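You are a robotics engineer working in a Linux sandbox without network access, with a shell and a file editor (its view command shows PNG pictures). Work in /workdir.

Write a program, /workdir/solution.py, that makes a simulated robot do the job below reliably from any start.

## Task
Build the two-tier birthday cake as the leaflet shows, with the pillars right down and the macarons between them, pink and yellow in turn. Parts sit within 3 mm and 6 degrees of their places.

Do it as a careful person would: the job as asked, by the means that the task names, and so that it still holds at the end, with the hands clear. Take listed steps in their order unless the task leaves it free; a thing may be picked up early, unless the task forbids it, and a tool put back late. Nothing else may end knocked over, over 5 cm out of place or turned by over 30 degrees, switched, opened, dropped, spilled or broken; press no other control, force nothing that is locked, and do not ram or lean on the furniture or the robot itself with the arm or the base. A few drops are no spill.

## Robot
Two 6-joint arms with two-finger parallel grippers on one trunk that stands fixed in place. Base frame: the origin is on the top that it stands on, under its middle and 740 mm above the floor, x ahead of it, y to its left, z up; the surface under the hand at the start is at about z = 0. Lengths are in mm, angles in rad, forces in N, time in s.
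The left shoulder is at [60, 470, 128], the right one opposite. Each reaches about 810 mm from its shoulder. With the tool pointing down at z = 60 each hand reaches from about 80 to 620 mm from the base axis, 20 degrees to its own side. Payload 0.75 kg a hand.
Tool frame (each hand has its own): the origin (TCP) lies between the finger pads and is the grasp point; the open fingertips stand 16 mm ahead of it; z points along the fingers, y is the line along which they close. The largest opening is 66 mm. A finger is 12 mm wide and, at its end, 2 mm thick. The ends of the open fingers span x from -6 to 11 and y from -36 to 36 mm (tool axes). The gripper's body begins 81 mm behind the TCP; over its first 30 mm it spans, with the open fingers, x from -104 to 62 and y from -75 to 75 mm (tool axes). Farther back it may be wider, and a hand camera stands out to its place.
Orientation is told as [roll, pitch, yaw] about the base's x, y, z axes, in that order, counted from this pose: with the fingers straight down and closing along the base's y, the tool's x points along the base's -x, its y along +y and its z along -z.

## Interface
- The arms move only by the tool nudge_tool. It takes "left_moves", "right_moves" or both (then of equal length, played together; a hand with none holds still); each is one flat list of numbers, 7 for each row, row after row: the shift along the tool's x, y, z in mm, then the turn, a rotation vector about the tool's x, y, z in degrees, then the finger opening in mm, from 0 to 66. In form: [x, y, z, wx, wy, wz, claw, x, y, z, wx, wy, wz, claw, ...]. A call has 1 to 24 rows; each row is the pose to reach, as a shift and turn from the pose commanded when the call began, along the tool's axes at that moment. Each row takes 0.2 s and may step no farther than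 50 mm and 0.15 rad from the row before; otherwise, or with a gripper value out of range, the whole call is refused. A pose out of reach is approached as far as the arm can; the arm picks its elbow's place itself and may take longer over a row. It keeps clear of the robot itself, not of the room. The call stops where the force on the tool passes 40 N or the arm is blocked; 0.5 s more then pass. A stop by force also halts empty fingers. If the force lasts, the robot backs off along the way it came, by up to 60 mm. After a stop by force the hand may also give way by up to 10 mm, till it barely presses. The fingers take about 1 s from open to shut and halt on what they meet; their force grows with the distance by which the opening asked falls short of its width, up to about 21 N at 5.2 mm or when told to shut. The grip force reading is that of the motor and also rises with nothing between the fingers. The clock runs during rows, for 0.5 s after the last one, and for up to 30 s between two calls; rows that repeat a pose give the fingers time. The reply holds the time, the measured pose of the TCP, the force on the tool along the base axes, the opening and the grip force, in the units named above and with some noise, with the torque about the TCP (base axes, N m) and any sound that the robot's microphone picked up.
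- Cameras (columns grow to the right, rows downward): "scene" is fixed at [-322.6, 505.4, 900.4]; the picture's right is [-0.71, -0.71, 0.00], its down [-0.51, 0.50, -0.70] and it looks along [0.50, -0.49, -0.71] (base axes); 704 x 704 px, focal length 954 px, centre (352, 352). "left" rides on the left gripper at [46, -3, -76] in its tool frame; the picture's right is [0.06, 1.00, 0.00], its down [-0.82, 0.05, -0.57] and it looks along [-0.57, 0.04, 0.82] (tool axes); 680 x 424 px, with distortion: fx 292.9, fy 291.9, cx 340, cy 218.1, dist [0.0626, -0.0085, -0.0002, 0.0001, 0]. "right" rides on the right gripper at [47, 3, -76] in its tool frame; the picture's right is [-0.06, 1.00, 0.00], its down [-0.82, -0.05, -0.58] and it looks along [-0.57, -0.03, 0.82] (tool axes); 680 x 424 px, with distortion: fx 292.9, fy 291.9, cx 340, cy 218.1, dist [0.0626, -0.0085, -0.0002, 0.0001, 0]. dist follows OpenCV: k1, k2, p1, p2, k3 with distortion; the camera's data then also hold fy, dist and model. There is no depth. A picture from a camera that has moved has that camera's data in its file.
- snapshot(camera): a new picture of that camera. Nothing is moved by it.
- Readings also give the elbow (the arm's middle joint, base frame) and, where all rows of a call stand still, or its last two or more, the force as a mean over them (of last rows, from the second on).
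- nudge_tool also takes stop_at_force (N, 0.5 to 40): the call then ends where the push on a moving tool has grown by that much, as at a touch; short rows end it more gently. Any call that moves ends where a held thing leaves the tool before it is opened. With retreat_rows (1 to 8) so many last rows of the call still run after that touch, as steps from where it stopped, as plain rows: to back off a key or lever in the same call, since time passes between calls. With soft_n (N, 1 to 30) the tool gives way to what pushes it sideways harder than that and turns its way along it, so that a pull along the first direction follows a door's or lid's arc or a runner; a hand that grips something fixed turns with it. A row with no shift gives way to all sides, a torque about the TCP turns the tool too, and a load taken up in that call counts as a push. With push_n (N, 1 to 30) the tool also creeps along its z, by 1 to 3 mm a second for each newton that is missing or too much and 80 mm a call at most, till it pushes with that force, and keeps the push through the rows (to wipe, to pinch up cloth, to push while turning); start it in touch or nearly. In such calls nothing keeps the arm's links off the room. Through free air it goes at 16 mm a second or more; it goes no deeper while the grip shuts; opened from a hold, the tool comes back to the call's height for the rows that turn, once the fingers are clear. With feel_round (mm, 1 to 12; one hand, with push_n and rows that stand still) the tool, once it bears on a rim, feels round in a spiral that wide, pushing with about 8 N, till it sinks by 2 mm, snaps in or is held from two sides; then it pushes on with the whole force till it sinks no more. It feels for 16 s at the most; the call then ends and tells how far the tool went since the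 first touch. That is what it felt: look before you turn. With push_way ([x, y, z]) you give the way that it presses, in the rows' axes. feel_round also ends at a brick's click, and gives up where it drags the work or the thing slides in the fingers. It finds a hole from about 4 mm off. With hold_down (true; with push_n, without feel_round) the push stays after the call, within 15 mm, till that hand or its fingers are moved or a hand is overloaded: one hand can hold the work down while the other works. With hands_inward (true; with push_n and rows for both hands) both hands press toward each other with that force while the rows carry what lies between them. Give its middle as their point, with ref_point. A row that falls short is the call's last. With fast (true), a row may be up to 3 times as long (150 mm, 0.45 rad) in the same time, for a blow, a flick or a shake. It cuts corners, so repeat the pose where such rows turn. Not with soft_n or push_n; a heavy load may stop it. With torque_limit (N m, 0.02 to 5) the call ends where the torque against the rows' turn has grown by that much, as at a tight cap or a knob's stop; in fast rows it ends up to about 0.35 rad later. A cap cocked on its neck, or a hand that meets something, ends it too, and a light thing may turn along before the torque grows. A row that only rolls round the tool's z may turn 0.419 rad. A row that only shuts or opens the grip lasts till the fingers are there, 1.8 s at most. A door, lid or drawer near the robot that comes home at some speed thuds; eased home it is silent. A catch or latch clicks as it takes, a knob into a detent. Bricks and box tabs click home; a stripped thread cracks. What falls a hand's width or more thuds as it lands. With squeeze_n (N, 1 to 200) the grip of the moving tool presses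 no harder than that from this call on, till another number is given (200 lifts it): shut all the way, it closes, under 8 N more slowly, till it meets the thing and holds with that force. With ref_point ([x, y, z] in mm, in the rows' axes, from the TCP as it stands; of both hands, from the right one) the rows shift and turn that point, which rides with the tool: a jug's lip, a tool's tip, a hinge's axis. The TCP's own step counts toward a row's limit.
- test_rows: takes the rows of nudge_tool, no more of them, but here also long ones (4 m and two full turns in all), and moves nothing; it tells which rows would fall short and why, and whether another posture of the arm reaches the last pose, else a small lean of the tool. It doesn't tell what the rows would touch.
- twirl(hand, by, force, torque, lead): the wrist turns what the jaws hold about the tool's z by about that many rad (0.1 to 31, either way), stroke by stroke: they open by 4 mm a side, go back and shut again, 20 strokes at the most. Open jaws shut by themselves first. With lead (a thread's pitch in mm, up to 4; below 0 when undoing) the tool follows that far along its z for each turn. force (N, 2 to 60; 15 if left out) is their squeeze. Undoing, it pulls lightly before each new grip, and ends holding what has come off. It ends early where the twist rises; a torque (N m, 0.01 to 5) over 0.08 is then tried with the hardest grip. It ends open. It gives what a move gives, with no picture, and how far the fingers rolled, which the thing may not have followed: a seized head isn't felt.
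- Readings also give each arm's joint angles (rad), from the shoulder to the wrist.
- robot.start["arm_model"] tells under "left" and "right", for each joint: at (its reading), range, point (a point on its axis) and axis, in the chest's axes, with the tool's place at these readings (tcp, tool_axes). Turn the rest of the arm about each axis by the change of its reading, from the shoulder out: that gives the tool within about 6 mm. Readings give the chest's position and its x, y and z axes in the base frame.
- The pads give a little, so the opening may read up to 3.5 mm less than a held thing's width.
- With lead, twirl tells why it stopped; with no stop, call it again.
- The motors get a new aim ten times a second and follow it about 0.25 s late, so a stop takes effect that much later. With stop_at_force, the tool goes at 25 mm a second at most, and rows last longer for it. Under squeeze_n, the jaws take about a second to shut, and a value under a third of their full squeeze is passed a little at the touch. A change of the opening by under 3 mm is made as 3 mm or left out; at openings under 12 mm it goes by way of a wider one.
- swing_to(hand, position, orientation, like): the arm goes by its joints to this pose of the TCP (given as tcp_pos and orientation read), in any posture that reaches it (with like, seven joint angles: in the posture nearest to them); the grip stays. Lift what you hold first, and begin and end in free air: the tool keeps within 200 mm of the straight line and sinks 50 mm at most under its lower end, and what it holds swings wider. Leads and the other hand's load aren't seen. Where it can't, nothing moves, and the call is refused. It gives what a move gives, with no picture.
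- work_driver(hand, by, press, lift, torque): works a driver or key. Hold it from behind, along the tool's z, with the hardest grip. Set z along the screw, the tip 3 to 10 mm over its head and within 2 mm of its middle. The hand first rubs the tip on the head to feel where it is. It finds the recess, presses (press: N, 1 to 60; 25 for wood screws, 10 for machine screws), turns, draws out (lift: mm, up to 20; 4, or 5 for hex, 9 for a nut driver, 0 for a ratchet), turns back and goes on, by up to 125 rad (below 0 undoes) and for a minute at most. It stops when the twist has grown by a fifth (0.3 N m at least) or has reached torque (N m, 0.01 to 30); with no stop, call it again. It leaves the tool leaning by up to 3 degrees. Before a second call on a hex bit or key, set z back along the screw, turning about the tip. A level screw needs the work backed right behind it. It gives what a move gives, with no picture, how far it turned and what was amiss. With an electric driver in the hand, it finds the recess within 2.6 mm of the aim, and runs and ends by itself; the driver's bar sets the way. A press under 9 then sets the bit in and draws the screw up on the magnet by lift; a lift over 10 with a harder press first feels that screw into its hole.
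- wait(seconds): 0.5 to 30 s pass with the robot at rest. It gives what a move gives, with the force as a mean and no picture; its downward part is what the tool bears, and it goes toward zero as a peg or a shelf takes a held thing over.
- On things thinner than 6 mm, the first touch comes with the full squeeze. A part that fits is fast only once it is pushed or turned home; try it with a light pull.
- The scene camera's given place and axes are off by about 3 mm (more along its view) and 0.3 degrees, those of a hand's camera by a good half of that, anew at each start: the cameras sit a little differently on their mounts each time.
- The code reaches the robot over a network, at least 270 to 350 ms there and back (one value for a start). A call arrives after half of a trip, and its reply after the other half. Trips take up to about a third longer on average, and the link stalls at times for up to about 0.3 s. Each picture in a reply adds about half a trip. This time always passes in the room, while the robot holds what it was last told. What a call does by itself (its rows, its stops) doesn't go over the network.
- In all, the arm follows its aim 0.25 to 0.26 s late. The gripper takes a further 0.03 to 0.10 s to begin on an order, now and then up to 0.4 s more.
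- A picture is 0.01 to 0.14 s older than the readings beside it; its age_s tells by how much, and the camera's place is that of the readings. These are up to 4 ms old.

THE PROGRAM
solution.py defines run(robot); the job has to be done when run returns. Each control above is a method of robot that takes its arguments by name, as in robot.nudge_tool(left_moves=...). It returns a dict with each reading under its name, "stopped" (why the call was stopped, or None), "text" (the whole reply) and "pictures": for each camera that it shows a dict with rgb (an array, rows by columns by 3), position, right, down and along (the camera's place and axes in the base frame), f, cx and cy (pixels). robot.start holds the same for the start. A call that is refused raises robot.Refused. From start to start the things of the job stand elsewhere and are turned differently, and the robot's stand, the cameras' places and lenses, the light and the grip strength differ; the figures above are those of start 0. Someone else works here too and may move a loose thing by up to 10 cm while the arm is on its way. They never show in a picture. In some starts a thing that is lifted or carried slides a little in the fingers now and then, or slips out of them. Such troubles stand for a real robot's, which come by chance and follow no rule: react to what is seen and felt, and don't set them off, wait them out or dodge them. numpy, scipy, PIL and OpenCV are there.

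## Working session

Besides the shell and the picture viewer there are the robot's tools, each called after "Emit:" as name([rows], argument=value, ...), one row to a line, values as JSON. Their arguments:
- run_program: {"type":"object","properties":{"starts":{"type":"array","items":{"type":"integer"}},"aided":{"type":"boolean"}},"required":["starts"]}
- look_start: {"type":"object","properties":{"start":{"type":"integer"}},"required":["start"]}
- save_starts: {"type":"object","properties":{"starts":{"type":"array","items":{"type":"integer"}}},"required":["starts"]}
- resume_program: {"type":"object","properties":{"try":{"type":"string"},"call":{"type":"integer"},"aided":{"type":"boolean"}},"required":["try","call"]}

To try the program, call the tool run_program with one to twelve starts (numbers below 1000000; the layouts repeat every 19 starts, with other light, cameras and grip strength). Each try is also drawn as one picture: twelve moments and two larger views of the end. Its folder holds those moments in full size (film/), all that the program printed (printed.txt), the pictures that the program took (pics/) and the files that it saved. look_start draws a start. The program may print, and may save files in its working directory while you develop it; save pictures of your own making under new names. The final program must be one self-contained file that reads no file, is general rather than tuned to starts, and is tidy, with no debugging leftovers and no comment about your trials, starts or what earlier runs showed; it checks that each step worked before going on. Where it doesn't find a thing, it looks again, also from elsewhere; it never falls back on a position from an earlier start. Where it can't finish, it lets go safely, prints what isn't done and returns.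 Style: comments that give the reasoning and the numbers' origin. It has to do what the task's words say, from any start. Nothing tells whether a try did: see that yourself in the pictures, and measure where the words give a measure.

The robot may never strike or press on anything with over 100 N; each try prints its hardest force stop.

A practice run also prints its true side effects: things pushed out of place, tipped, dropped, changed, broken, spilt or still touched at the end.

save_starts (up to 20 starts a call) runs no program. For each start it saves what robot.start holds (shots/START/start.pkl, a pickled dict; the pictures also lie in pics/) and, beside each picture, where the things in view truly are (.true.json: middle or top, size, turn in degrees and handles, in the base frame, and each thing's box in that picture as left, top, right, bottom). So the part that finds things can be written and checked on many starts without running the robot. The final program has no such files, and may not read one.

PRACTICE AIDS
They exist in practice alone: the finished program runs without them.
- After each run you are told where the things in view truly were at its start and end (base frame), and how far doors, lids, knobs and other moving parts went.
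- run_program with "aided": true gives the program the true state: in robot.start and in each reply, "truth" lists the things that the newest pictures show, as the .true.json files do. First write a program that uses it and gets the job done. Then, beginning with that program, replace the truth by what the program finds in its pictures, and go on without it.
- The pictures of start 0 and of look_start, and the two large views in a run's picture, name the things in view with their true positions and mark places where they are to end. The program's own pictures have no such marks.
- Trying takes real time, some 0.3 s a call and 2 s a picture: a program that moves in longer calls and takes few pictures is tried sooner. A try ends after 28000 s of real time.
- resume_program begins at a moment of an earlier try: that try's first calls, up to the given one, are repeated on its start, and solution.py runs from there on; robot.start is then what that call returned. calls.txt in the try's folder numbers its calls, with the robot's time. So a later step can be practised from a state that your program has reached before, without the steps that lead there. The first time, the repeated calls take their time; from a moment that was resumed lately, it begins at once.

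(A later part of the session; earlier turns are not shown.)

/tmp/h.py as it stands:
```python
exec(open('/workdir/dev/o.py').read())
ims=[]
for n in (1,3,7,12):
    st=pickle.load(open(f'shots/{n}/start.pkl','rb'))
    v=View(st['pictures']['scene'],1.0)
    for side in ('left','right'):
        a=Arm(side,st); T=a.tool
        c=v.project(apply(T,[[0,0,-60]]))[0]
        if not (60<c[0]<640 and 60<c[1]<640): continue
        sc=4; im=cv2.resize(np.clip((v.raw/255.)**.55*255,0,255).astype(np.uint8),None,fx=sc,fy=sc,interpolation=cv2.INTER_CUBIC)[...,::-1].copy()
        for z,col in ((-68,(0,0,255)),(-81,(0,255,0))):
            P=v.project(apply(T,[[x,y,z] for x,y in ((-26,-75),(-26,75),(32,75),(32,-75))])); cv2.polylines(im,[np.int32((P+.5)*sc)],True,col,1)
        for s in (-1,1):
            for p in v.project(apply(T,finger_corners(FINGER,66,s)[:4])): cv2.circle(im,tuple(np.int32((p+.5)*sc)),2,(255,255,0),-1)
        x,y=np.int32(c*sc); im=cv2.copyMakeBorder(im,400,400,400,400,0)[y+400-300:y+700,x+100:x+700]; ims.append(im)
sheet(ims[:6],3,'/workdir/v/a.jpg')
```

```bash
cd /workdir; ls; wc -l src/*; cat build.sh; ls runs | tail -20
```

```text
build.sh
dev
pics
runs
shots
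solution.py
src
start0
tab.py
v
v_list.txt
   116 src/10_geo.py
   322 src/20_arm.py
   376 src/30_vision.py
   233 src/40_things.py
   180 src/50_moves.py
   173 src/55_grips.py
   218 src/60_find.py
   358 src/70_skills.py
   176 src/80_job.py
  2152 total
#!/bin/sh
# build.sh            -> final solution.py from src (dbg lines stripped)
# build.sh dev/x.py   -> src + dev harness + experiment
cd /workdir
if [ -z "$1" ]; then cat src/*.py | grep -v '^ *dbg(' > solution.py; else cat src/*.py dev/h.py "$@" > solution.py; fi
python3 -c "import ast;ast.parse(open('/workdir/solution.py').read())" && wc -l solution.py
035_start68
035_start70
035_start72
036_start70
037_start62
038_start62
039_start57
039_start59
039_start60
039_start61
039_start62
039_start63
039_start64
039_start65
040_start51
040_start60
040_start61
040_start62
040_start64
040_start65
```

```bash
cd /workdir; cat src/70_skills.py src/80_job.py
```

```text
# ------------------------------------------------------------------------------------------------
# Handling
# ------------------------------------------------------------------------------------------------

# How far a part may sit from where it was gripped (mm and rad, in the tool's axes), and from where it
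# was seen to have slipped to. The pads centre it in y.
AS_GRIPPED = np.array([0.6, 0.5, 0.6, 0.01, 0.01, 0.01])
AS_SLIPPED = np.array([2.5, 0.6, 2.5, 0.02, 0.06, 0.02])
WIDE_VIEW = (290, 340, 400)      # from this far a camera has all of a cake in its picture
NEAR_VIEW = (150, 190, 240, 300)
# N of squeeze. Cake and macarons dent from 7 N on, and the limit is passed by a newton or two.
FULL_SQUEEZE, MACARON_SQUEEZE, TIER_SQUEEZE = 200.0, 4.0, 4.9
USUAL_STRENGTH = 20.0   # N of a gripper that is shut all the way
LEAST_GAP = 0.35        # of a held part's width; pads and soft parts give, and the opening is read at the tips
CARRIED_SQUASH = 0.19   # the tier is this much lower while it hangs in the fingers, and springs back
# Guesses at how a part has slipped: its slide down and away from the camera (mm), its swing (rad), and the odds of that.
SLIPS = ((0, 0, 0, 0.85), (10, 0, 0, 0.85), (0, -8, 0, 0.7), (0, 8, 0, 0.7),
         *((slide, 0, swing, 0.7) for slide in (0, 10) for swing in (-0.3, 0.3)))
# A drooping plate pries the fingers apart: they read LEVEL_GAP if it is level, and its rim is 20 mm deep in them.
LEVEL_GAP, DROOP_PER_MM = 10.3, 1 / 20
MOST_DROOP = np.radians(12.5)      # to make up for more, the hand would have to reach into the macarons


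def in_hand(arm, local, spread):
    """Expects the held part at this pose in the tool's frame, but for a slide on the pads and a turn about them."""
    thing = arm.held
    thing.put(arm.tool @ local, arm, thing.error.value[6])
    thing.doubt(spread + np.eye(6)[3] * 0.05 * (thing.shape is TIER), arm.tool[:3, :3], apply(inverse(local), PAD))
    # It sinks most easily along itself, and the star can roll about its stick.
    thing.error.cov[2, 2] += 1.0
    thing.error.cov[5, 5] += 0.04 ** 2 * (thing.shape is STAR)
    return thing


def mismatch(thing, frame, seat):
    """How far a part's pose is from its seat: its middle sideways and upward in mm, and its turn in degrees."""
    offset, middle = inverse(seat) @ frame, UP * thing.shape.long / 2
    shift = apply(offset, middle) - middle
    twist = wrap(np.degrees(bearing(offset[:3, 0])), thing.shape.spin) if thing.shape.spin > 15 else 0
    return length(shift[:2]), shift[2], np.hypot(np.degrees(np.arccos(min(offset[2, 2], 1))), twist)


def seat_on(base, seat):
    """A seat's pose in the base frame; it sinks with its base's squash."""
    return shifted(base.frame() @ seat, -UP * base.error.value[6] * (TIER_TOP - 8))


class Handler(Finder):
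    """Takes parts and sets them down, looking at each step."""

    lift = None       # the tool's poses with which the tier was last lifted

    def choose_pick(self, things, seat, least=-np.inf, gone=()):
        """The part, the arm and the tool's pose that serve best to fill a seat, if their score is over `least`."""
        shape = things[0].shape
        grips = sorted(grips_of(shape), key=lambda grip: -firmness(shape, grip))
        room, rooms = self.room([*things, *gone]), {thing: self.room([thing, *gone]) for thing in things}
        found = (least, None)
        near, far = sorted(self.arms, key=lambda arm: length(arm.shoulder - things[0].place))
        for (arm, detour), grip in itertools.product(((near, 0), (far, 2)), grips):
            merit = firmness(shape, grip) - detour
            if found[0] < ENOUGH_GAP - 1.5 + merit:
                setting = best_setting(arm, room, shape, seat, grip)[0]
                for thing in things if setting + merit > found[0] else ():
                    picking, tool = best_pick(arm, rooms[thing], thing, grip)
                    found = best([found, (min(setting, picking) + merit, (thing, arm, tool))])
        return found if found[1] else NONE

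    def watch(self, arm, tools, targets, distances):
        """Posts the other hand's camera where it sees the targets from across this hand's own view.

        This hand will go through these poses meanwhile; the first is the one to be seen best.
        Returns the arms whose cameras see the work.
        """
        helper, targets = self.other(arm), np.atleast_2d(targets)
        busy = [arm.solve(tool, arm.angles) for tool in tools]
        own = heading(bearing(targets.mean(axis=0) - apply(tools[0], arm.camera[:3, 3])))
        helper.opening = WIDE_OPEN
        if self.post(helper, targets, lambda sight: 2 * abs(np.cross(sight, own)[2]) - 2 * abs(sight[2] + 0.6), distances, busy):
            return [arm, helper]
        dbg('   NO HELPER')
        return [arm]

    # Taking and letting go

    def close_in(self, arm, thing, grip, ways, eyes):
        """Brings the open fingers around a part, with a look at it from each of these ways back."""
        # A rod's distance hardly shows from the side; that of its block and the other rods in it does.
        base = thing.holder if getattr(thing.holder, "shape", None) in BLOCKS else thing
        for way in ways:
            self.move(arm, backed(taking(thing, grip), way))
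            doubt = 3.0 if way == ways[0] else 1.5
            group = [on_top(base, doubt, 0.01 * doubt * (base.shape.spin > 15 or is_lying(base.frame())))]
            group += [on_top(rod, 0.4) for rod in self.riders(base)]
            views = [self.look(eye, arm) for eye in eyes]
            # Far from the cake an arm may be 1.5 mm higher or lower than is thought; that must not pass for distance.
            views[0].error.cov[:3, :3] += np.outer(arm.tool[2, :3], arm.tool[2, :3]) * 1.5 ** 2
            dbg('      close', record(self, views, [thing, *(other for other in group if other is not thing)]))
            if best_agreement(self.measure(views, group), thing) < BORNE_OUT:
                self.move(arm, backed(arm.tool, max(STAND_OFF - way, 1)))
                raise Trouble(f"the {thing.shape.name} is not where it was")
        tool = taking(thing, grip)
        self.move(arm, tool, step=8.0)
        miss = self.settle(arm, tool, PAD, sideways=1.2, upright=1.5, tries=6)
        dbg('   around', miss, self.robot.near(thing))
        if length(miss) > 3.5:
            self.move(arm, backed(tool, STAND_OFF))
            raise Trouble(f"the fingers do not get around the {thing.shape.name}")

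    def holds(self, arm, shape):
        return LEAST_GAP * shape.width < arm.read_gap < shape.width + 4

    def shut_on(self, arm, thing, squeeze):
        opening = arm.opening
        self.grip(arm, 0, squeeze_n=squeeze)
        if not self.holds(arm, thing.shape):
            dbg('   shut at', arm.read_gap)
            self.grip(arm, opening)
            self.move(arm, backed(arm.tool, STAND_OFF), step=12.0)
            raise Trouble(f"the fingers did not get the {thing.shape.name}")
        # The pads have pushed it to their middle.
        local = inverse(arm.tool) @ thing.frame()
        aside = apply(local, apply(inverse(local), PAD) * UP)[1]
        thing.put(arm.tool @ shifted(local, [0, -aside, 0]), arm)
        arm.held, arm.hold = thing, (thing.local, AS_GRIPPED)

    def let_go(self, arm, holder=None):
        """Opens the fingers and draws them back; the part stays with its new holder."""
        thing, arm.held = arm.held, None
        if thing.holder is arm:
            thing.put(thing.frame(), holder)
        self.grip(arm, thing.shape.width + PLAY)
        self.move(arm, backed(arm.tool, OFF_THE_PLATE if thing.shape is TIER else STAND_OFF), step=12.0)

    def note_slip(self, arm, views):
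        """Tries whether the part fits the pictures clearly better at a clearly different spot in the fingers."""
        def trial(local, spread, reaches):
            tally = self.match(views, [in_hand(arm, local, spread)], reaches)
            for view in views:
                view.error.value = view.arm.bias.copy()
            count = sum(borne_out.sum() for _, borne_out in tally.values())
            return agreement(tally, thing), agreement(tally, thing) * np.sqrt(count)

        thing, (was, spread) = arm.held, arm.hold
        hinge, down = np.eye(3)[0 if thing.shape is TIER else 1], -arm.tool[2, :3] * [1, 0, 1]
        share, score = trial(was, spread, (8, 4, 2))
        found, points = (score, arm.hold), thing_balls(thing.shape)[:, :3]
        sights = np.array([unit(point - arm.camera[:3, 3]) for point in apply(was, points)])
        for slide, away, swing, odds in SLIPS:
            if share < (0.6 if swing or away else 0.85):
                pivot = PAD + slide * down + away * unit(PAD - arm.camera[:3, 3])
                seen, score = trial(pose(pivot, turn(hinge * swing)) @ pose(-PAD) @ was, 2 * AS_SLIPPED, (24, 12, 4, 2))
                # A change along the line of sight hardly shows, and is too easily imagined.
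                if np.linalg.norm(np.cross(apply(thing.local, points) - apply(was, points), sights), axis=1).mean() < 2.0:
                    seen, odds = 0, 0.58
                share, found = max(share, seen), best([found, (odds * score, (thing.local, AS_SLIPPED))])
        dbg('      hyp', 'SLIPPED' * (found[1] is not arm.hold), '%.2f' % share)
        arm.hold = found[1]

    def gauge(self, arm, eyes, others=()):
        """Measures how a part sits in the fingers, along with other things that are in view."""
        thing, views = arm.held, [self.look(eye, arm) for eye in eyes]
        if not self.holds(arm, thing.shape):
            raise Trouble(f"the {thing.shape.name} has slipped out")
        dbg('      gauge', record(self, views, [thing, *others]), (was := arm.hold[0]) is None or '')
        self.note_slip(arm, views)
        tally = self.measure(views, [in_hand(arm, *arm.hold), *others])
        if thing.shape is TIER:       # it keeps sinking a little
            arm.hold = (thing.local, AS_SLIPPED)
        dbg('      slip', apply(inverse(was) @ thing.local, apply(inverse(was), PAD)) - apply(inverse(was), PAD), np.degrees(turn_of(inverse(was) @ thing.local)), 'gap', arm.read_gap)
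        if best_agreement(tally, thing) < 0.3:
            raise Trouble(f"the {thing.shape.name} is not to be seen in the fingers")
        return tally

    def pick(self, arm, thing, tool):
        shape, grip = thing.shape, inverse(thing.frame()) @ tool
        self.rest(self.other(arm))
        # The fingers open as wide as leaves them no less room outside than inside.
        room = self.room([thing])
        arm.opening = shape.width + max((18, 14, PLAY), key=lambda play: min(
            play / 2, room.gap(moved(raised(tool), hand_balls(shape.width + play))) + 1))
        self.travel(arm, backed(tool, LOOK_OFF))
        self.close_in(arm, thing, grip, (LOOK_OFF, STAND_OFF, 14.0), [arm])
        rise = 12 if is_lying(thing.frame()) or not shape.spike else shape.spike + 14
        self.shut_on(arm, thing, FULL_SQUEEZE if shape in RODS else MACARON_SQUEEZE)
        if not self.move(arm, shifted(arm.tool, UP * rise), step=10.0):
            raise Trouble(f"the {shape.name} did not come up")
        self.gauge(arm, [arm])

    def pick_tier(self, seat):
        tier = self.tier
        if tier not in self.things or self.cake not in self.things:
            raise Trouble("a cake is not to be seen")
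        room = self.room([tier])
        choices = [(best_carrying(arm, room, tier.frame(), seat), arm) for arm in self.arms]
        (_, grip), arm = max(choices, key=lambda choice: choice[0][0] - 0.005 * length(choice[1].shoulder - tier.place))
        if grip is None:
            raise Trouble("neither hand can bring the top tier to its place")
        dbg('PICK tier', arm.side, _, np.degrees(bearing((tier.frame() @ grip)[:3, 2])), grip[2, 1], 'call', self.robot.n, self.robot.t)
        lift = lifting(tier.frame() @ grip)
        self.rest(self.other(arm))
        # The tier leaves a newton between sagging and denting, and a stronger gripper passes its limit by more.
        self.grip(arm, 0, squeeze_n=FULL_SQUEEZE)
        squeeze = TIER_SQUEEZE * np.sqrt(USUAL_STRENGTH / np.clip(arm.squeeze, 15, 27))
        dbg('   strength', arm.squeeze, squeeze)
        arm.opening = OPEN_FOR_PLATE
        self.travel(arm, backed(lift[0], 70))
        eyes = self.watch(arm, [lift[0], lift[-1]], tier.place + UP * 52, WIDE_VIEW)
        self.close_in(arm, tier, inverse(tier.frame()) @ lift[0], (70, 30), eyes)
        self.lift = lift = lifting(tier.frame() @ grip)
        self.shut_on(arm, tier, float(squeeze))
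        # The grip tightens only slowly as the weight comes on it, so the lift is slow and has a pause.
        # The rolling rim can be mistaken for a slip, which stops a call; the gauge below tells.
        for stages in (lift[1:3], lift[3:]):
            for _ in range(3):
                if self.move(arm, *[tool for tool in stages if tool[2, 3] > arm.tool[2, 3] or tool is stages[-1]], step=3.0):
                    break
            self.take(self.robot.wait(seconds=1.5))
        droop = DROOP_PER_MM * max(arm.read_gap - LEVEL_GAP, 0)
        dbg('   held droop %.1f gap %.1f' % (np.degrees(droop), arm.read_gap))
        if droop > MOST_DROOP:
            self.put_back(arm)
            raise Trouble("the top tier hung too far down")
        hinge = arm.tool[:3, :3].T @ np.cross(UP, arm.tool[:3, 2])
        arm.hold = (pose(PAD, turn(hinge * droop)) @ pose(-PAD) @ inverse(grip), AS_SLIPPED)
        tier.put(arm.tool @ arm.hold[0], arm, CARRIED_SQUASH)
        self.gauge(arm, eyes)
        dbg('   seen droop %.1f squash %.3f' % (np.degrees(np.arccos(min(tier.frame()[2, 2], 1))), tier.error.value[6]), self.robot.near(tier))
        return arm

    def put_back(self, arm):
        """Undoes the tier's lift. The fingers open half way down, for rolling back would wring the plate."""
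        stand, lift = shifted(self.riser.frame(), UP * RISER_TOP), self.lift
        self.move(arm, *level_way(arm.tool, lift[-1]), step=10.0)
        self.move(arm, *lift[-2:1:-1], step=4.0)
        arm.held = None
        self.tier.put(stand, squash=0.02)
        self.tier.may_lean = True       # the ring may have been dragged to under one of its sockets
        self.grip(arm, 21)
        self.move(arm, *lift[1::-1], step=4.0)
        self.grip(arm, OPEN_FOR_PLATE)
        self.move(arm, backed(arm.tool, 70), step=8.0)

    # Setting down

    def lay_aside(self, arm):
        """Lowers a part onto a free spot of the work top, so that it does not fall when let go."""
        if arm.keeps_level:
            return self.put_back(arm)
        thing, side = arm.held, np.sign(arm.shoulder[1])
        room, found, balls = self.room(), NONE, thing_balls(thing.shape)
        for x, y, spin in itertools.product(range(120, 421, 30), range(80, 411, 30), range(-180, 180, 45)):
            tool = pose([x, side * y, 0], about_z(np.radians(spin)) @ arm.tool[:3, :3])
            lowest = moved(tool, np.vstack([moved(thing.local, balls), hand_balls(thing.shape.width + PLAY)]))
< truncated lines 255-259 >
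...AP, tool)])
        if found is NONE:
            raise Trouble(f"there is no place to lay the {thing.shape.name} aside")
        self.travel(arm, shifted(found[1], 50 * UP))
        self.move(arm, found[1], step=5.0)
        self.let_go(arm)

    def set_down(self, arm, base, seat):
        """Puts the held part into its seat, which is a pose in the frame of the base."""
        thing = arm.held
        shape = thing.shape
        if shape is TIER:
            frame = nearest(spun(shape, seat_on(base, seat)), thing.frame())
        else:
            frame = best_setting(arm, self.room(), shape, seat_on(base, seat), inverse(thing.local))[1]
        seat = seat @ inverse(seat_on(base, seat)) @ frame

        def tool_at(rise):
            return shifted(seat_on(base, seat), UP * rise) @ inverse(thing.local)

        def miss():
            # The rods that are in the base help to tell where it is. They themselves stay as they were measured.
            marks = [rod.doubt([0.7, 0.7, 0.3, 0.01, 0.01, 0]) for rod in self.riders(base) if rod.shape in RODS]
            tally = self.gauge(arm, eyes, [on_top(base, 2.0, 0.005), *marks])
            for rod in marks:
                rod.error.value[:] = 0
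            if best_agreement(tally, base) < BORNE_OUT:
                raise Trouble(f"the {base.shape.name} is not where it was")
            dbg('   miss', np.round(mismatch(thing, thing.frame(), seat_on(base, seat)), 2), 'agree %.2f %.2f' % (agreement(tally, thing), agreement(tally, base)), self.robot.near(thing))
            return mismatch(thing, thing.frame(), seat_on(base, seat))

        if shape is TIER:
            self.rest(self.other(arm), priority=False)
            if not self.move(arm, *level_way(arm.tool, tool_at(shape.spike + HOVER)), step=10.0):
                raise Trouble(f"the {arm.side} arm was held up on its way")
        else:
            # The large cake may have been moved; that is seen from above all that stands on it.
            if base is self.cake and self.try_travel(arm, tool_at(shape.spike + LOOK_OFF)):
                tally = self.match([self.look(arm, arm)], [on_top(base, 3.0, 0.005)], (12, 7, 4, 2))
                dbg('      high %.2f' % agreement(tally, base, BORNE_OUT), base.error.value[:2])
                base.error.value[:] = 0
                if agreement(tally, base, BORNE_OUT) < 0.2:
                    raise Trouble("the large cake is not where it was")
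            self.travel(arm, tool_at(shape.spike + HOVER))
        rim = apply(frame, UP * shape.spike)
        if shape in RODS:
            targets = rim + np.outer([2, 7, 12, 22, 30], UP)
        else:
            targets = rim + (ring(60, 25, 8) if shape is TIER else ring(18, 12, 12))
        tools = [tool_at(shape.spike + 3), tool_at(0), backed(tool_at(0), STAND_OFF)]
        eyes = self.watch(arm, tools, targets, WIDE_VIEW if shape is TIER else NEAR_VIEW)
        miss()
        # Each small move ends a little differently, so what is not good enough is tried again.
        misses = 0
        for attempt in range(8):
            if misses > 2:
                raise Trouble(f"the {shape.name} does not go into its place")
            over = tool_at(shape.spike + (3.5 if shape.spike else 2.5))
            self.move(arm, over, step=6.0)
            self.settle(arm, over, thing.local[:3, 3], tries=3)
            sideways, rise, angle = miss()
            tip = length((thing.place - seat_on(base, seat)[:3, 3])[:2]) if shape.spike else sideways
            if tip > 0.9 + 0.15 * attempt or angle > 2.0 + 0.2 * attempt:
                continue
            # The cake is never pressed: parts are let go just over their seat, and settle by their weight.
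            if self.lower(arm, tool_at) if shape.spike else rise < 4.5:
                if shape is not TIER or miss()[1] < 3.5:
                    break
            if shape.spike:       # it was held up, so it is not quite where it was thought to be
                arm.hold, misses = (thing.local, AS_SLIPPED), misses + 1
        else:
            raise Trouble(f"the {shape.name} could not be aimed at its place")
        self.let_go(arm, base)
        thing.put(nearest(spun(shape, seat_on(base, seat)), base.frame()), base, 0.02 * (shape is TIER))
        self.check_seats([self.look(eye) for eye in eyes], base, [thing])

    def lower(self, arm, tool_at):
        """Goes down in stages, short ones at first. The arm gives about 1 mm for each newton, so it lags
        where the part is held up, well before that dents the cake; then it goes back."""
        spike = arm.held.shape.spike
        for rise in [spike - way for way in (5, 9, 13, 28, 43) if way < spike - 2] + [1.0]:
            free = self.move(arm, tool_at(rise), step=4.0)
            dbg('   lowered %.1f' % rise, arm.tool[:3, 3] - tool_at(rise)[:3, 3], self.robot.last[arm.side + '_contact_force'], self.robot.near(arm.held))
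            if not free or arm.tool[2, 3] - tool_at(rise)[2, 3] > 4.0:
                self.move(arm, tool_at(spike + 6), step=5.0)
                return False
        return True

    def check_seats(self, views, base, things):
        """Measures how parts sit in their base. One that is not there is no longer known."""
        for thing in things:
            thing.doubt([2, 2, 2, 0.04, 0.04, 0.06 * (thing.shape.spin > 15)], pivot=UP * thing.shape.spike)
        dbg('      check', record(self, views, [on_top(base, 1.5, 0.005), *things]))
        tally = self.measure(views, [on_top(base, 1.5, 0.005), *things])
        for thing in things:
            dbg('   seated', thing.shape.name, thing.local[:3, 3], np.degrees(turn_of(thing.local)), 'squash %.3f' % thing.error.value[6], 'agree %.2f %.2f' % (agreement(tally, thing), agreement(tally, base)), self.robot.near(thing))
            if best_agreement(tally, thing, BORNE_OUT) < 0.3:
                raise Trouble(f"a {thing.shape.name} is not where it was put")


# ------------------------------------------------------------------------------------------------
# The job
# ------------------------------------------------------------------------------------------------

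SETBACKS = 14
STOPOVER = 5.0        # mm of clearance that it is worth to set a part down twice
# A part may be 3 mm and 6 degrees off. At first only two thirds of that is let pass, since the
# measuring errs too; a part that has been set more than once has to pass with more.
LEEWAYS = (0.66, 0.66, 0.8, 0.9, 1.0)


class Step:
    """One part of the leaflet's steps: what goes where on which cake."""

    def __init__(self, shape, base, place, spin=0.0):
        self.shape, self.base, self.seat = shape, base, pose(place - UP * shape.spike, about_z(spin))
        self.part, self.tries = None, 0

    @property
    def done(self):
        if self.part is None or self.part.holder is not self.base:
            return False
        sideways, rise, angle = mismatch(self.part, self.part.frame(), seat_on(self.base, self.seat))
        leeway = LEEWAYS[min(self.tries, len(LEEWAYS) - 1)]
        # A part in a hole, or on the pillars, can only be right or far off; a macaron can lie anywhere.
        if self.shape.spike:
            return max(sideways, rise) < 5 and angle < 6 * max(leeway, self.shape is not STAR)
        return sideways < 3 * leeway and rise < 5 and angle < 6


class Builder(Handler):
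    def __init__(self, robot):
        super().__init__(robot)
        self.steps, self.step = [], None
        self.setbacks = []       # the step at which each of them came

    def read_leaflet(self):
        """Pillars, macarons, top tier, star, candles. Of like parts the far ones go first, while the way is free."""
        def far_first(places, arm):
            return sorted(places, key=lambda place: -length(apply(self.cake.frame(), place) - arm.shoulder))

        steps = [Step(PILLAR, self.cake, hole) for hole in far_first(PILLAR_HOLES, self.left)]
        for place in far_first(ring(MACARON_RING, CAKE_TOP, 4), self.right):
            steps.append(Step(MACARONS["pink" if abs(place[1]) > 1 else "yellow"], self.cake, place))
        steps.append(Step(TIER, self.cake, UP * (CAKE_TOP - PILLAR.spike + PILLAR.long + TIER.spike)))
        steps.append(Step(STAR, self.tier, STAR_HOLE, np.pi / 2))
        return steps + [Step(CANDLE, self.tier, CANDLE_HOLES[k]) for k in (0, 3, 1, 2)]

    def next_step(self):
        """The first that is not done. What is under the top tier is out of reach once that is on."""
        if any(arm.held for arm in self.arms):
            return self.step
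        steps = [step for step in self.steps if step.base is self.tier or self.tier.holder is not self.cake]
        return next((step for step in steps if not step.done and step.tries <= len(LEEWAYS)), None)

    def stopovers(self, step):
        """Where a part can wait for another grip: the star turned in its hole, other parts in a free seat."""
        if step.shape is STAR:
            return [step.seat @ pose(axes=about_z(spin)) for spin in np.radians([90, 60, 120, 30, 150])]
        return [other.seat for other in self.steps if other.shape is step.shape and other is not step and not other.done]

    def plan(self, step):
        """The part, the arm, the tool's pose and the seat to go to: its own, or a stopover if that is much easier."""
        placed = [other.part for other in self.steps if other.done]
        parts = [thing for thing in self.things if thing.shape is step.shape and thing not in placed]
        if not parts or step.base not in self.things:
            raise Trouble(f"a {step.shape.name} or its place is not to be seen")
        # A part that is on the cake but not in its place would be in the way.
        parts = [part for part in parts if part.holder is step.base] or parts
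        score, choice = self.choose_pick(parts, seat_on(step.base, step.seat))
        found = (score, choice and (*choice, step.seat))
        for seat in self.stopovers(step):
            if found[0] < ENOUGH_GAP - 2 - STOPOVER:
                waiting = Thing(step.shape, seat_on(step.base, seat), step.base)
                onward = self.choose_pick([waiting], seat_on(step.base, step.seat), found[0] + STOPOVER, parts)[0]
                score, choice = self.choose_pick(parts, waiting.frame(), found[0] + STOPOVER) if onward > NONE[0] else NONE
                found = best([found, (min(score, onward) - STOPOVER, choice and (*choice, seat))])
        if found[1] is None:
            raise Trouble(f"neither hand can bring a {step.shape.name} to its place")
        dbg('   choice %.1f' % found[0], 'STOPOVER' * (found[1][3] is not step.seat))
        return found[1]

    def do(self, step):
        arm, seat = next((arm for arm in self.arms if arm.held), None), step.seat
        if arm is None and step.shape is TIER:
            arm = self.pick_tier(seat_on(step.base, seat))
        elif arm is None:
            thing, arm, tool, seat = self.plan(step)
            dbg('PICK', thing.shape.name, arm.side, gname(inverse(thing.frame()) @ tool), 'call', self.robot.n, self.robot.t)
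            self.pick(arm, thing, tool)
        if step.shape is not TIER:
            seats = (seat for seat in [seat, step.seat] + self.stopovers(step)
                     if best_setting(arm, self.room(), step.shape, seat_on(step.base, seat), inverse(arm.held.local)) is not NONE)
            seat = next(seats, None)
        if seat is None:
            self.lay_aside(arm)
            raise Trouble(f"the {step.shape.name} cannot be set down as it is held")
        for other in self.steps:
            other.part = arm.held if other is step else None if other.part is arm.held else other.part
        self.set_down(arm, step.base, seat)
        step.tries += 1
        self.left.shunned, self.right.shunned = [], []

    def inspect(self, base):
        parts = [step.part for step in self.steps if step.base is base]
        top = base.place + UP * (CAKE_TOP + 60 if base is self.cake else TIER_TOP + 100)
        self.check_seats(self.circle(top, ((-0.8, 0.6), (0.8, 0.6)), (190, 240, 290)), base, [part for part in parts if part])

    def work(self):
        """Does the steps in their order, with a look at all that is done before the top tier and at the end."""
        inspected = False
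        while True:
            self.step = step = self.next_step()
            dbg('=== STEP', step and self.steps.index(step), 'call', self.robot.n, 't', self.robot.t, keep(self))
            if not inspected and (step is None or step.shape is TIER and self.tier.holder is None):
                self.inspect(self.tier if step is None else self.cake)
                inspected = True
            elif step is None:
                return
            else:
                self.do(step)
                inspected = False

    def recover(self):
        """After a setback: feels what the hands still hold, and looks at everything anew."""
        self.take(self.robot.wait(seconds=0.5))
        for arm in self.arms:
            if arm.held and arm.read_gap < LEAST_GAP * arm.held.shape.width:
                self.things.remove(arm.held)
                arm.held.put(NOWHERE)
                arm.held = None
        for arm in self.arms:
            if arm.held and self.setbacks.count(self.step) > 2:
                self.lay_aside(arm)
            if not arm.held:
                self.rest(arm)
                arm.opening = WIDE_OPEN
        self.take_stock(self.survey())

    def build(self):
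        while len(self.setbacks) < SETBACKS:
            try:
                if self.steps:
                    self.recover()
                else:
                    for arm in self.arms:
                        self.anchor(arm)
                    for arm in self.arms:
                        self.rest(arm)
                    self.get_bearings()
                    self.steps = self.read_leaflet()
                return self.work()
            except (Trouble, self.robot.Refused) as trouble:
                print(f"Setback: {trouble}")
                dbg('!!! SETBACK', trouble, 'call', self.robot.n, 't', self.robot.t)
                self.setbacks.append(self.step)
                for arm in self.arms:
                    arm.shunned.append(arm.tool)

    def leave(self):
        """Lets go of what is still held, takes the hands away and tells what is not done."""
        for arm in self.arms:
            try:
                if arm.held:
                    self.lay_aside(arm)
                self.rest(arm)
            except (Trouble, self.robot.Refused) as trouble:
                print(f"The {arm.side} hand is not clear: {trouble}")
        undone = [step.shape.name for step in self.steps if not step.done] if self.steps else ["everything"]
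        print("Not done: " + ", ".join(undone) if undone else "The cake is built.")


def run(robot):
    builder = Builder(robot)
    builder.build()
    builder.leave()
```

```bash
cd /workdir; cat dev/full.py dev/h.py; cat dev/dry.py; cat dev/verdict.py
```

```text
SETBACKS=4
def run(robot):
    R=Spy(robot); S=Builder(R)
    try: S.build(); S.leave()
    except Exception: dbg(traceback.format_exc()); print(traceback.format_exc()[-500:])
    dbg('END call',R.n,'t',R.t,keep(S))
# ---- dev harness ----
import pickle, time, traceback, os, re
COUNT={'white cake pillar':4,'red candle':4,'pink macaron':2,'yellow macaron':2}
PICS={}
np.set_printoptions(suppress=True,linewidth=220,precision=2)
def dbg(*a):
    with open('dbg.txt','a') as f: print(*a,file=f)
class Spy:
    """wraps robot: keeps all replies and truth"""
    def __init__(s,r): s.r=r; s.start=r.start; s.Refused=r.Refused; s.truth={}; s.all={}; s.hands={}; s.seen={}; s.log=[]; s.t=0; s.note(r.start); s.n=0
    def note(s,o):
        names={t['name'] for t in o.get('truth',[])}
        for n in names:
            new=[t for t in o['truth'] if t['name']==n]
            for t in new:
                old=s.all.setdefault(n,[]); c=np.array(t['centre'],float)
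                near=min([length(c-u) for u in old] or [0])
                hands=min([length(c-h) for h in s.hands.values()] or [999])
                if near>3 and hands>75 and (len(old)>=COUNT.get(n,1)): dbg('   ~~MOVED',n,c,'by %.0f'%near,'call',getattr(s,'n',0))
                if near>3 or not old: old.append(c)
            s.truth[n]=new
        for k in ('left','right'):
            if k+'_tcp_pos' in o: s.hands[k]=np.array(o[k+'_tcp_pos'])
        for l in o.get('text','').split('\n'):
            if l and not l.startswith(('time_s','left_','right_','chest','truth')):
                key=re.sub(r'[-\d.]+','#',l)[:60]
                if s.seen.get(key,0)<3: dbg('   ~~TEXT',getattr(s,'n',0),l[:300])
                s.seen[key]=s.seen.get(key,0)+1
        s.t=o.get('time_s',s.t)
    def near(s,thing):
        nm={'pillar':'white cake pillar','candle':'red candle','star':'gold star topper','top tier':'small white cake'}.get(thing.shape.name,thing.shape.name)
        T=s.truth.get(nm)
        if not T: return ''
        c=apply(thing.frame(),[0,0,getattr(thing.shape,'long',38 if nm[0]=='s' else 21)/2]); t=min(T,key=lambda t:length(np.array(t['centre'])-c))
        return 'TRUE %s tilt %s yaw %s est-true %s'%(t['centre'],t['tilt'],t['yaw'],np.round(c-t['centre'],1))
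    def __getattr__(s,n):
        f=getattr(s.r,n)
        def g(**k):
            o=f(**k); s.note(o); s.n+=1; s.last=o
            if n=='snapshot':
                rgb=o['pictures'][k['camera']]['rgb']; nm='p%04d.png'%s.n; cv2.imwrite(nm,rgb[...,::-1],[16,1]); PICS[id(rgb)]=(nm,rgb)
                while len(PICS)>40: PICS.pop(next(iter(PICS)))
            return o
        return g
def eye(arm,target,dist,yaw,lean,pixel=(340,130)):
    ax=tool_axes(yaw,lean); cam=arm.camera
    ray=cam[:3,:3]@unit([(pixel[0]-340)/292,(pixel[1]-218)/292,1])
    return pose(np.array(target)-ax@(cam[:3,3]+ray*dist),ax)
def rep(B,arm,goal,tag):
    T=arm.tool
    dbg('%-10s %s t%.1f miss'%(tag,arm.side[0],B.robot.t),T[:3,3]-goal[:3,3],np.degrees(turn_of(T[:3,:3]@goal[:3,:3].T)),'dq',(arm.angles-arm.solve(goal,arm.angles))*1e3,'q',arm.angles,'gap',arm.gap)
def table_gain(view):
    px=view.raw[:130].reshape(-1,3).astype(float)
    return px
def dump(obj,name):
    class P(pickle.Pickler):
        def persistent_id(s,o):
            if isinstance(o,type) and globals().get(o.__name__) is o and o.__module__==Unknown.__module__: return o.__name__
            if isinstance(o,Spy): return 'None'
            if isinstance(o,np.ndarray) and id(o) in PICS: return 'pic:'+PICS[id(o)][0]
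            if isinstance(o,np.ndarray) and o.dtype==np.float32 and o.ndim==3 and o.shape[0]==424: return 'None'
            if isinstance(o,np.ndarray) and o.dtype==np.uint8 and o.shape==(424,680): return ('mask',cv2.imencode('.png',o)[1].tobytes())
            if isinstance(o,Shape) and SHAPES.get(o.name) is o: return 'shape:'+o.name
            if type(o).__name__=='Robot': return 'None'
    with open(name,'wb') as f: P(f).dump(obj)
def load(name):
    class U(pickle.Unpickler):
        def persistent_load(s,n):
            if isinstance(n,tuple): return cv2.imdecode(np.frombuffer(n[1],np.uint8),0)
            if n.startswith('pic:'): return cv2.imread(os.path.dirname(name)+'/'+n[4:])[...,::-1].copy()
            return SHAPES.get(n[6:]) if n.startswith("shape:") else globals().get(n)
    with open(name,'rb') as f: return U(f).load()

SHAPES={s.name:s for s in [*globals().values(),*MACARONS.values()] if isinstance(s,Shape)}
LOG=[]
_fit=fit
_measure=Scene.measure
def _logged(S,views,things,*a,**k):
    ta=_measure(S,views,things,*a,**k)
    try:
        ims=[]; room=Room(list(dict.fromkeys(S.things+things)))
        for v in views if SAVE_FITS else []:
            im=np.clip(v.rgb,0,255).astype(np.uint8)[...,::-1].copy(); im=cv2.resize(im,None,fx=1.5,fy=1.5,interpolation=cv2.INTER_CUBIC)
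            for t in things:
                fr=t.drawn(views); pts,nr,num=outline(v,t.pieces,fr)
                if len(pts): ok=room.in_sight(v.camera[:3,3],apply(fr,pts),t); pts,nr,num=pts[ok],nr[ok],num[ok]
                if not len(pts): continue
                px=v.project(apply(fr,pts)); e,g=seek_edges(v,px,nr,np.array([t.pieces[n][0] for n in num]),2)
                for p,q,ok in zip(px,e,g): cv2.circle(im,tuple(int(u) for u in np.round((p+.5)*1.5-.5)),1,(0,255,0) if ok and np.linalg.norm(p-q)<1.3 else (0,0,255),-1)
            cs,_=cv2.findContours(cv2.resize(v.blocked,im.shape[1::-1],interpolation=cv2.INTER_NEAREST),cv2.RETR_LIST,cv2.CHAIN_APPROX_SIMPLE); cv2.drawContours(im,cs,-1,(255,255,0),1)
            ims.append(im)
        if ims:
            LOG.append(0); cv2.imwrite('fit%03d.jpg'%len(LOG),np.hstack(ims),[1,80]); dbg('      fit%03d'%len(LOG),' '.join('%s %.2f'%(t.shape.name,agreement(ta,t)) for t in things))
    except Exception: dbg(traceback.format_exc())
    return ta
Scene.measure=_logged
SAVE_FITS=True
T0=time.time()
def keep(S):
    dump(S,'st%03d.pkl'%S.robot.n); return 'real %.0f cpu %.0f'%(time.time()-T0,time.process_time())

RECS=[]
def record(S,views,things):
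    RECS.append(0); nm='rec%03d.pkl'%len(RECS); dump((S,views,things,dict(S.robot.truth)),nm); return nm

def gname(g):
    p=apply(g,PAD); h=g[:2,1]
    return 'h%.0f/%.0f%s'%(p[2],np.degrees(np.arctan2(-g[2,0],-g[2,2])),'s' if abs(h[0])>.9 else '')
"""kinematic dry run with perfect perception"""
exec(open('/workdir/dev/o.py').read())
VERB=os.environ.get('V')
NOTES=[]
def dbg(*a):
    s=' '.join(str(x) for x in a)
    if VERB: print(s)
    if any(k in s for k in ('NO HELPER','SETBACK','STOPOVER','no travel','LOW')): NOTES.append(CUR[0]+s.strip()[:60])
    if s.startswith('=== STEP'): CUR[0]='%s:'%a[1]
    if s.startswith('PICK'): PICKS.append(a[1][:2]+a[2][0].upper()+(a[3] if a[1] in('star','candle') else a[3].split('/')[1].strip('s')) if a[0]=='PICK' else 'tier'+a[1][0].upper())
CUR=['']; PICKS=[]
def keep(S): return ''
def record(*a): return ''
def agreement(*a): return 0.9
best_agreement=agreement
class Fake:
    n=0; t=0
    class Refused(Exception): pass
    def __init__(s,start): s.start=start
    def wait(s,**k): return None
    def near(s,t): return ''
def truth_of(n):
    T={}
    for c in ('scene','left','right'):
        J=json.load(open(f'/workdir/shots/{n}/pics/000_{c}.true.json')); J=J if isinstance(J,list) else J['things']
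        for t in J:
            if not any(length(np.array(u['centre'])-t['centre'])<3 for u in T.get(t['name'],[])): T.setdefault(t['name'],[]).append(t)
    for m in STARTS:
        if m%19==n and any(len(T.get(k,[]))<c for k,c in (('gold star topper',1),('cake leaflet',1),('pink macaron',2),('yellow macaron',2))):
            for k,v in getsv(m)['truth'].items():
                if len(v)>len(T.get(k,[])): T[k]=v
    T['n']=n
    return T
LEAF={1:(542,-3),3:(507,-55),0:(461,-138),2:(571,-26),4:(532,8),5:(451,-53),6:(535,27),9:(542,150),10:(550,-40),11:(502,-91),14:(387,34),15:(519,0),17:(569,32),18:(408,103)}
class Dry(Builder):
    worst=99; rows=0; elbow=0
    def take(s,r): return r
    def check_seats(s,*a): pass
    def anchor(s,arm): arm.way=np.zeros(6); arm.command=arm.angles+arm.lead(arm.angles,arm.way)
    def follow(s,arm,legs,**o):
        qs=np.vstack([arm.paced(*l) for l in legs]); s.rows+=len(qs)+4; s.robot.n+=1; s.robot.t=round(s.rows*.2)
        arm.gap=max(arm.opening,arm.held.shape.width+1 if arm.held else 0)
        room=s.room([t for t in s.things if t is s.target or (t is s.riser and s.target is s.tier)],balls=coarse(s.balls(s.other(arm))) if not s.meeting else None)
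        for q in qs:
            b=arm_balls(arm,q,arm.gap); g=room.gap(b[(b[:,3]>1.5)|(b[:,2]>9)])
            if arm is s.left: s.elbow=max(s.elbow,arm.chain(q)[1][2][1])
            if g<s.worst:
                s.worst=g; s.where=CUR[0]+sys._getframe(2).f_code.co_name
                b=b[(b[:,3]>1.5)|(b[:,2]>9)]; k=room.gaps(b).argmin(); dd=room.distances(b[k:k+1,:3])[:,0]
                s.where+='(%s %s op%.0f)'%(room.owners[dd.argmin()].shape.name if dd.min()<b[k,2] else 'top',apply(inverse(arm.truly(q)[0]),b[k,:3]).round(),arm.gap)
        arm.angles=qs[-1]; return True
    target=None; meeting=False; where=''
    def grip(s,arm,opening,rows=1,**o):
        arm.opening=opening; arm.gap=max(opening,s.target.shape.width+1 if opening==0 else 0); arm.read_gap=s.target.shape.width*.9; s.rows+=9
    def look(s,arm):
        s.rows+=2
        class V: pass
        v=V(); v.arm=arm; v.tool=arm.tool; return v
    def measure(s,*a,**k): return None
    def gauge(s,arm,eyes,others=()):
        s.rows+=2*len(eyes); return None
    def pick(s,arm,thing,tool): s.target=thing; return super().pick(arm,thing,tool)
    def pick_tier(s,seat): s.target=s.tier; return super().pick_tier(seat)
    def take_stock(s,views): pass
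    def get_bearings(s):
        s.survey(); T=s.T
        fr=lambda t,z=0,per=2*np.pi: pose([*t['centre'][:2],z],about_z(wrap(np.radians(t['yaw']),per)))
        s.cake.put(fr(T['large blue cake'][0],0,np.pi/2)); s.tier.put(fr(T['small white cake'][0],50,np.pi/2)); s.riser.put(fr(T['small white cake'][0]))
        used=set()
        for t in s.stock:
            if t.shape in BLOCKS:
                rods=T['white cake pillar' if t.shape is PILLAR_BLOCK else 'red candle']; P=np.array([r['centre'][:2] for r in rods],float)
                d=P[cdist(P,P).argmax()//len(P)]-P[cdist(P,P).argmax()%len(P)]
                t.put(pose([*P.mean(0),0],about_z(bearing(d))))
            elif t.shape is LEAFLET:
                u=T.get('cake leaflet',[{'centre':s.cake.place+[260,0,0],'yaw':-90}])[0]; A=about_z(np.radians(u['yaw']+90)); t.put(pose(np.r_[u['centre'][:2],0]-A[:,0]*90,A))
                if s.T['n'] in LEAF: t.put(pose([*LEAF[s.T['n']],0],A))
            elif t.shape is STAR:
                u=T['gold star topper'][0]; A=about_z(np.radians(u['yaw']))@turn([np.radians(92),0,0]); t.put(pose(np.array(u['centre'])-A[:,2]*58,A))
            elif t.shape in MACARONS.values():
                L=[u for u in T.get(t.shape.name,[]) if id(u) not in used] or [{'centre':[150,-330,0],'yaw':0}]; used.add(id(L[0])); t.put(fr(L[0]))
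        s.things+=s.stock+[s.riser]
        slants = (0, 0.8), (-1.2, 0.6), (1.2, 0.6), (0, 0.3), (0.6, 0.5), (-0.6, 1.0)
        k=len(s.circle(s.cake.place + UP * (CAKE_TOP + 5), slants, (230, 280)))
        if k<12: NOTES.append('circle%d'%k)
SETBACKS=3
if __name__=='__main__':
  for n in [int(a) for a in sys.argv[1:]] or range(19):
    t0=time.time(); NOTES.clear(); PICKS.clear(); CUR[0]=''
    S=Dry(Fake(pickle.load(open(f'/workdir/shots/{n}/start.pkl','rb')))); S.T=truth_of(n)
    import io,contextlib
    with contextlib.redirect_stdout(sys.stdout if VERB else io.StringIO()): S.build(); S.leave()
    print(n,'done',sum(s.done for s in S.steps),'t',S.robot.t,'cpu %.0f'%(time.time()-t0),'gap %.1f'%S.worst,S.where,'elbow %.0f'%S.elbow,' '.join(PICKS),NOTES,flush=True)
"""verdict.py RUN : end places from the last truth seen in the records of aided runs"""
import sys
exec(open('/workdir/dev/o.py').read()); quiet()
def last_truth(d):
    out={}
    for f in sorted(glob.glob(d+'/rec*.pkl'))[::-1][:45]:
        T=load(f)[3]
        for k,v in T.items():
            n=COUNT.get(k,1)
            if len(v)==n and k not in out: out[k]=v
        if all(k in out for k in COUNT): break
    return out
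def judge(T):
    c=T['large blue cake'][0]; C=np.array(c['centre'][:2],float)
    P=np.array([p['centre'] for p in T['white cake pillar']],float)
    yaw=np.radians(wrap(c['yaw'],90)); R=about_z(yaw)[:2,:2]
    s=''
    def off(p,O,Rm,targets):
        l=Rm.T@(np.array(p[:2])-O); t=min(targets,key=lambda t:length(l-t[:2])); return l-t[:2],t
    s+='pil '+' '.join('%.1f/%d'%(length(off(p,C,R,PILLAR_HOLES)[0]),p[2]-67) for p in P)
    for col in ('pink','yellow'):
        for m in T.get(col+' macaron',[]):
            e,t=off(m['centre'],C,R,ring(72,0,4)); u=unit(t[:2]); s+=' | %s r%+.1f t%+.1f'%(col[0],e@u,e@[-u[1],u[0]])
    t=T['small white cake'][0]; O=np.array(t['centre'][:2],float); s+=' | tier %.1f z%d yaw%d'%(length(O-C),t['centre'][2],wrap(t['yaw']-c['yaw'],90))
    st=T['gold star topper'][0]; s+=' | star %.1f z%d yaw%d tilt%d'%(length(st['centre'][:2]-O),st['centre'][2],wrap(st['yaw']-c['yaw'],90),st['tilt'])
    s+=' | can '+' '.join('%.1f/%d/%d'%(length(off(p['centre'],O,R,CANDLE_HOLES)[0]),p['centre'][2],p['tilt']) for p in T.get('red candle',[]))
    return s
if __name__=='__main__':
    for d in sorted(glob.glob('/workdir/runs/%s_*'%sys.argv[1])):
        try: print(d[-7:],open(d+'/printed.txt').read().strip().split('\n')[-1][:8],judge(last_truth(d)))
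        except Exception as e: print(d[-7:],'-',repr(e))
```

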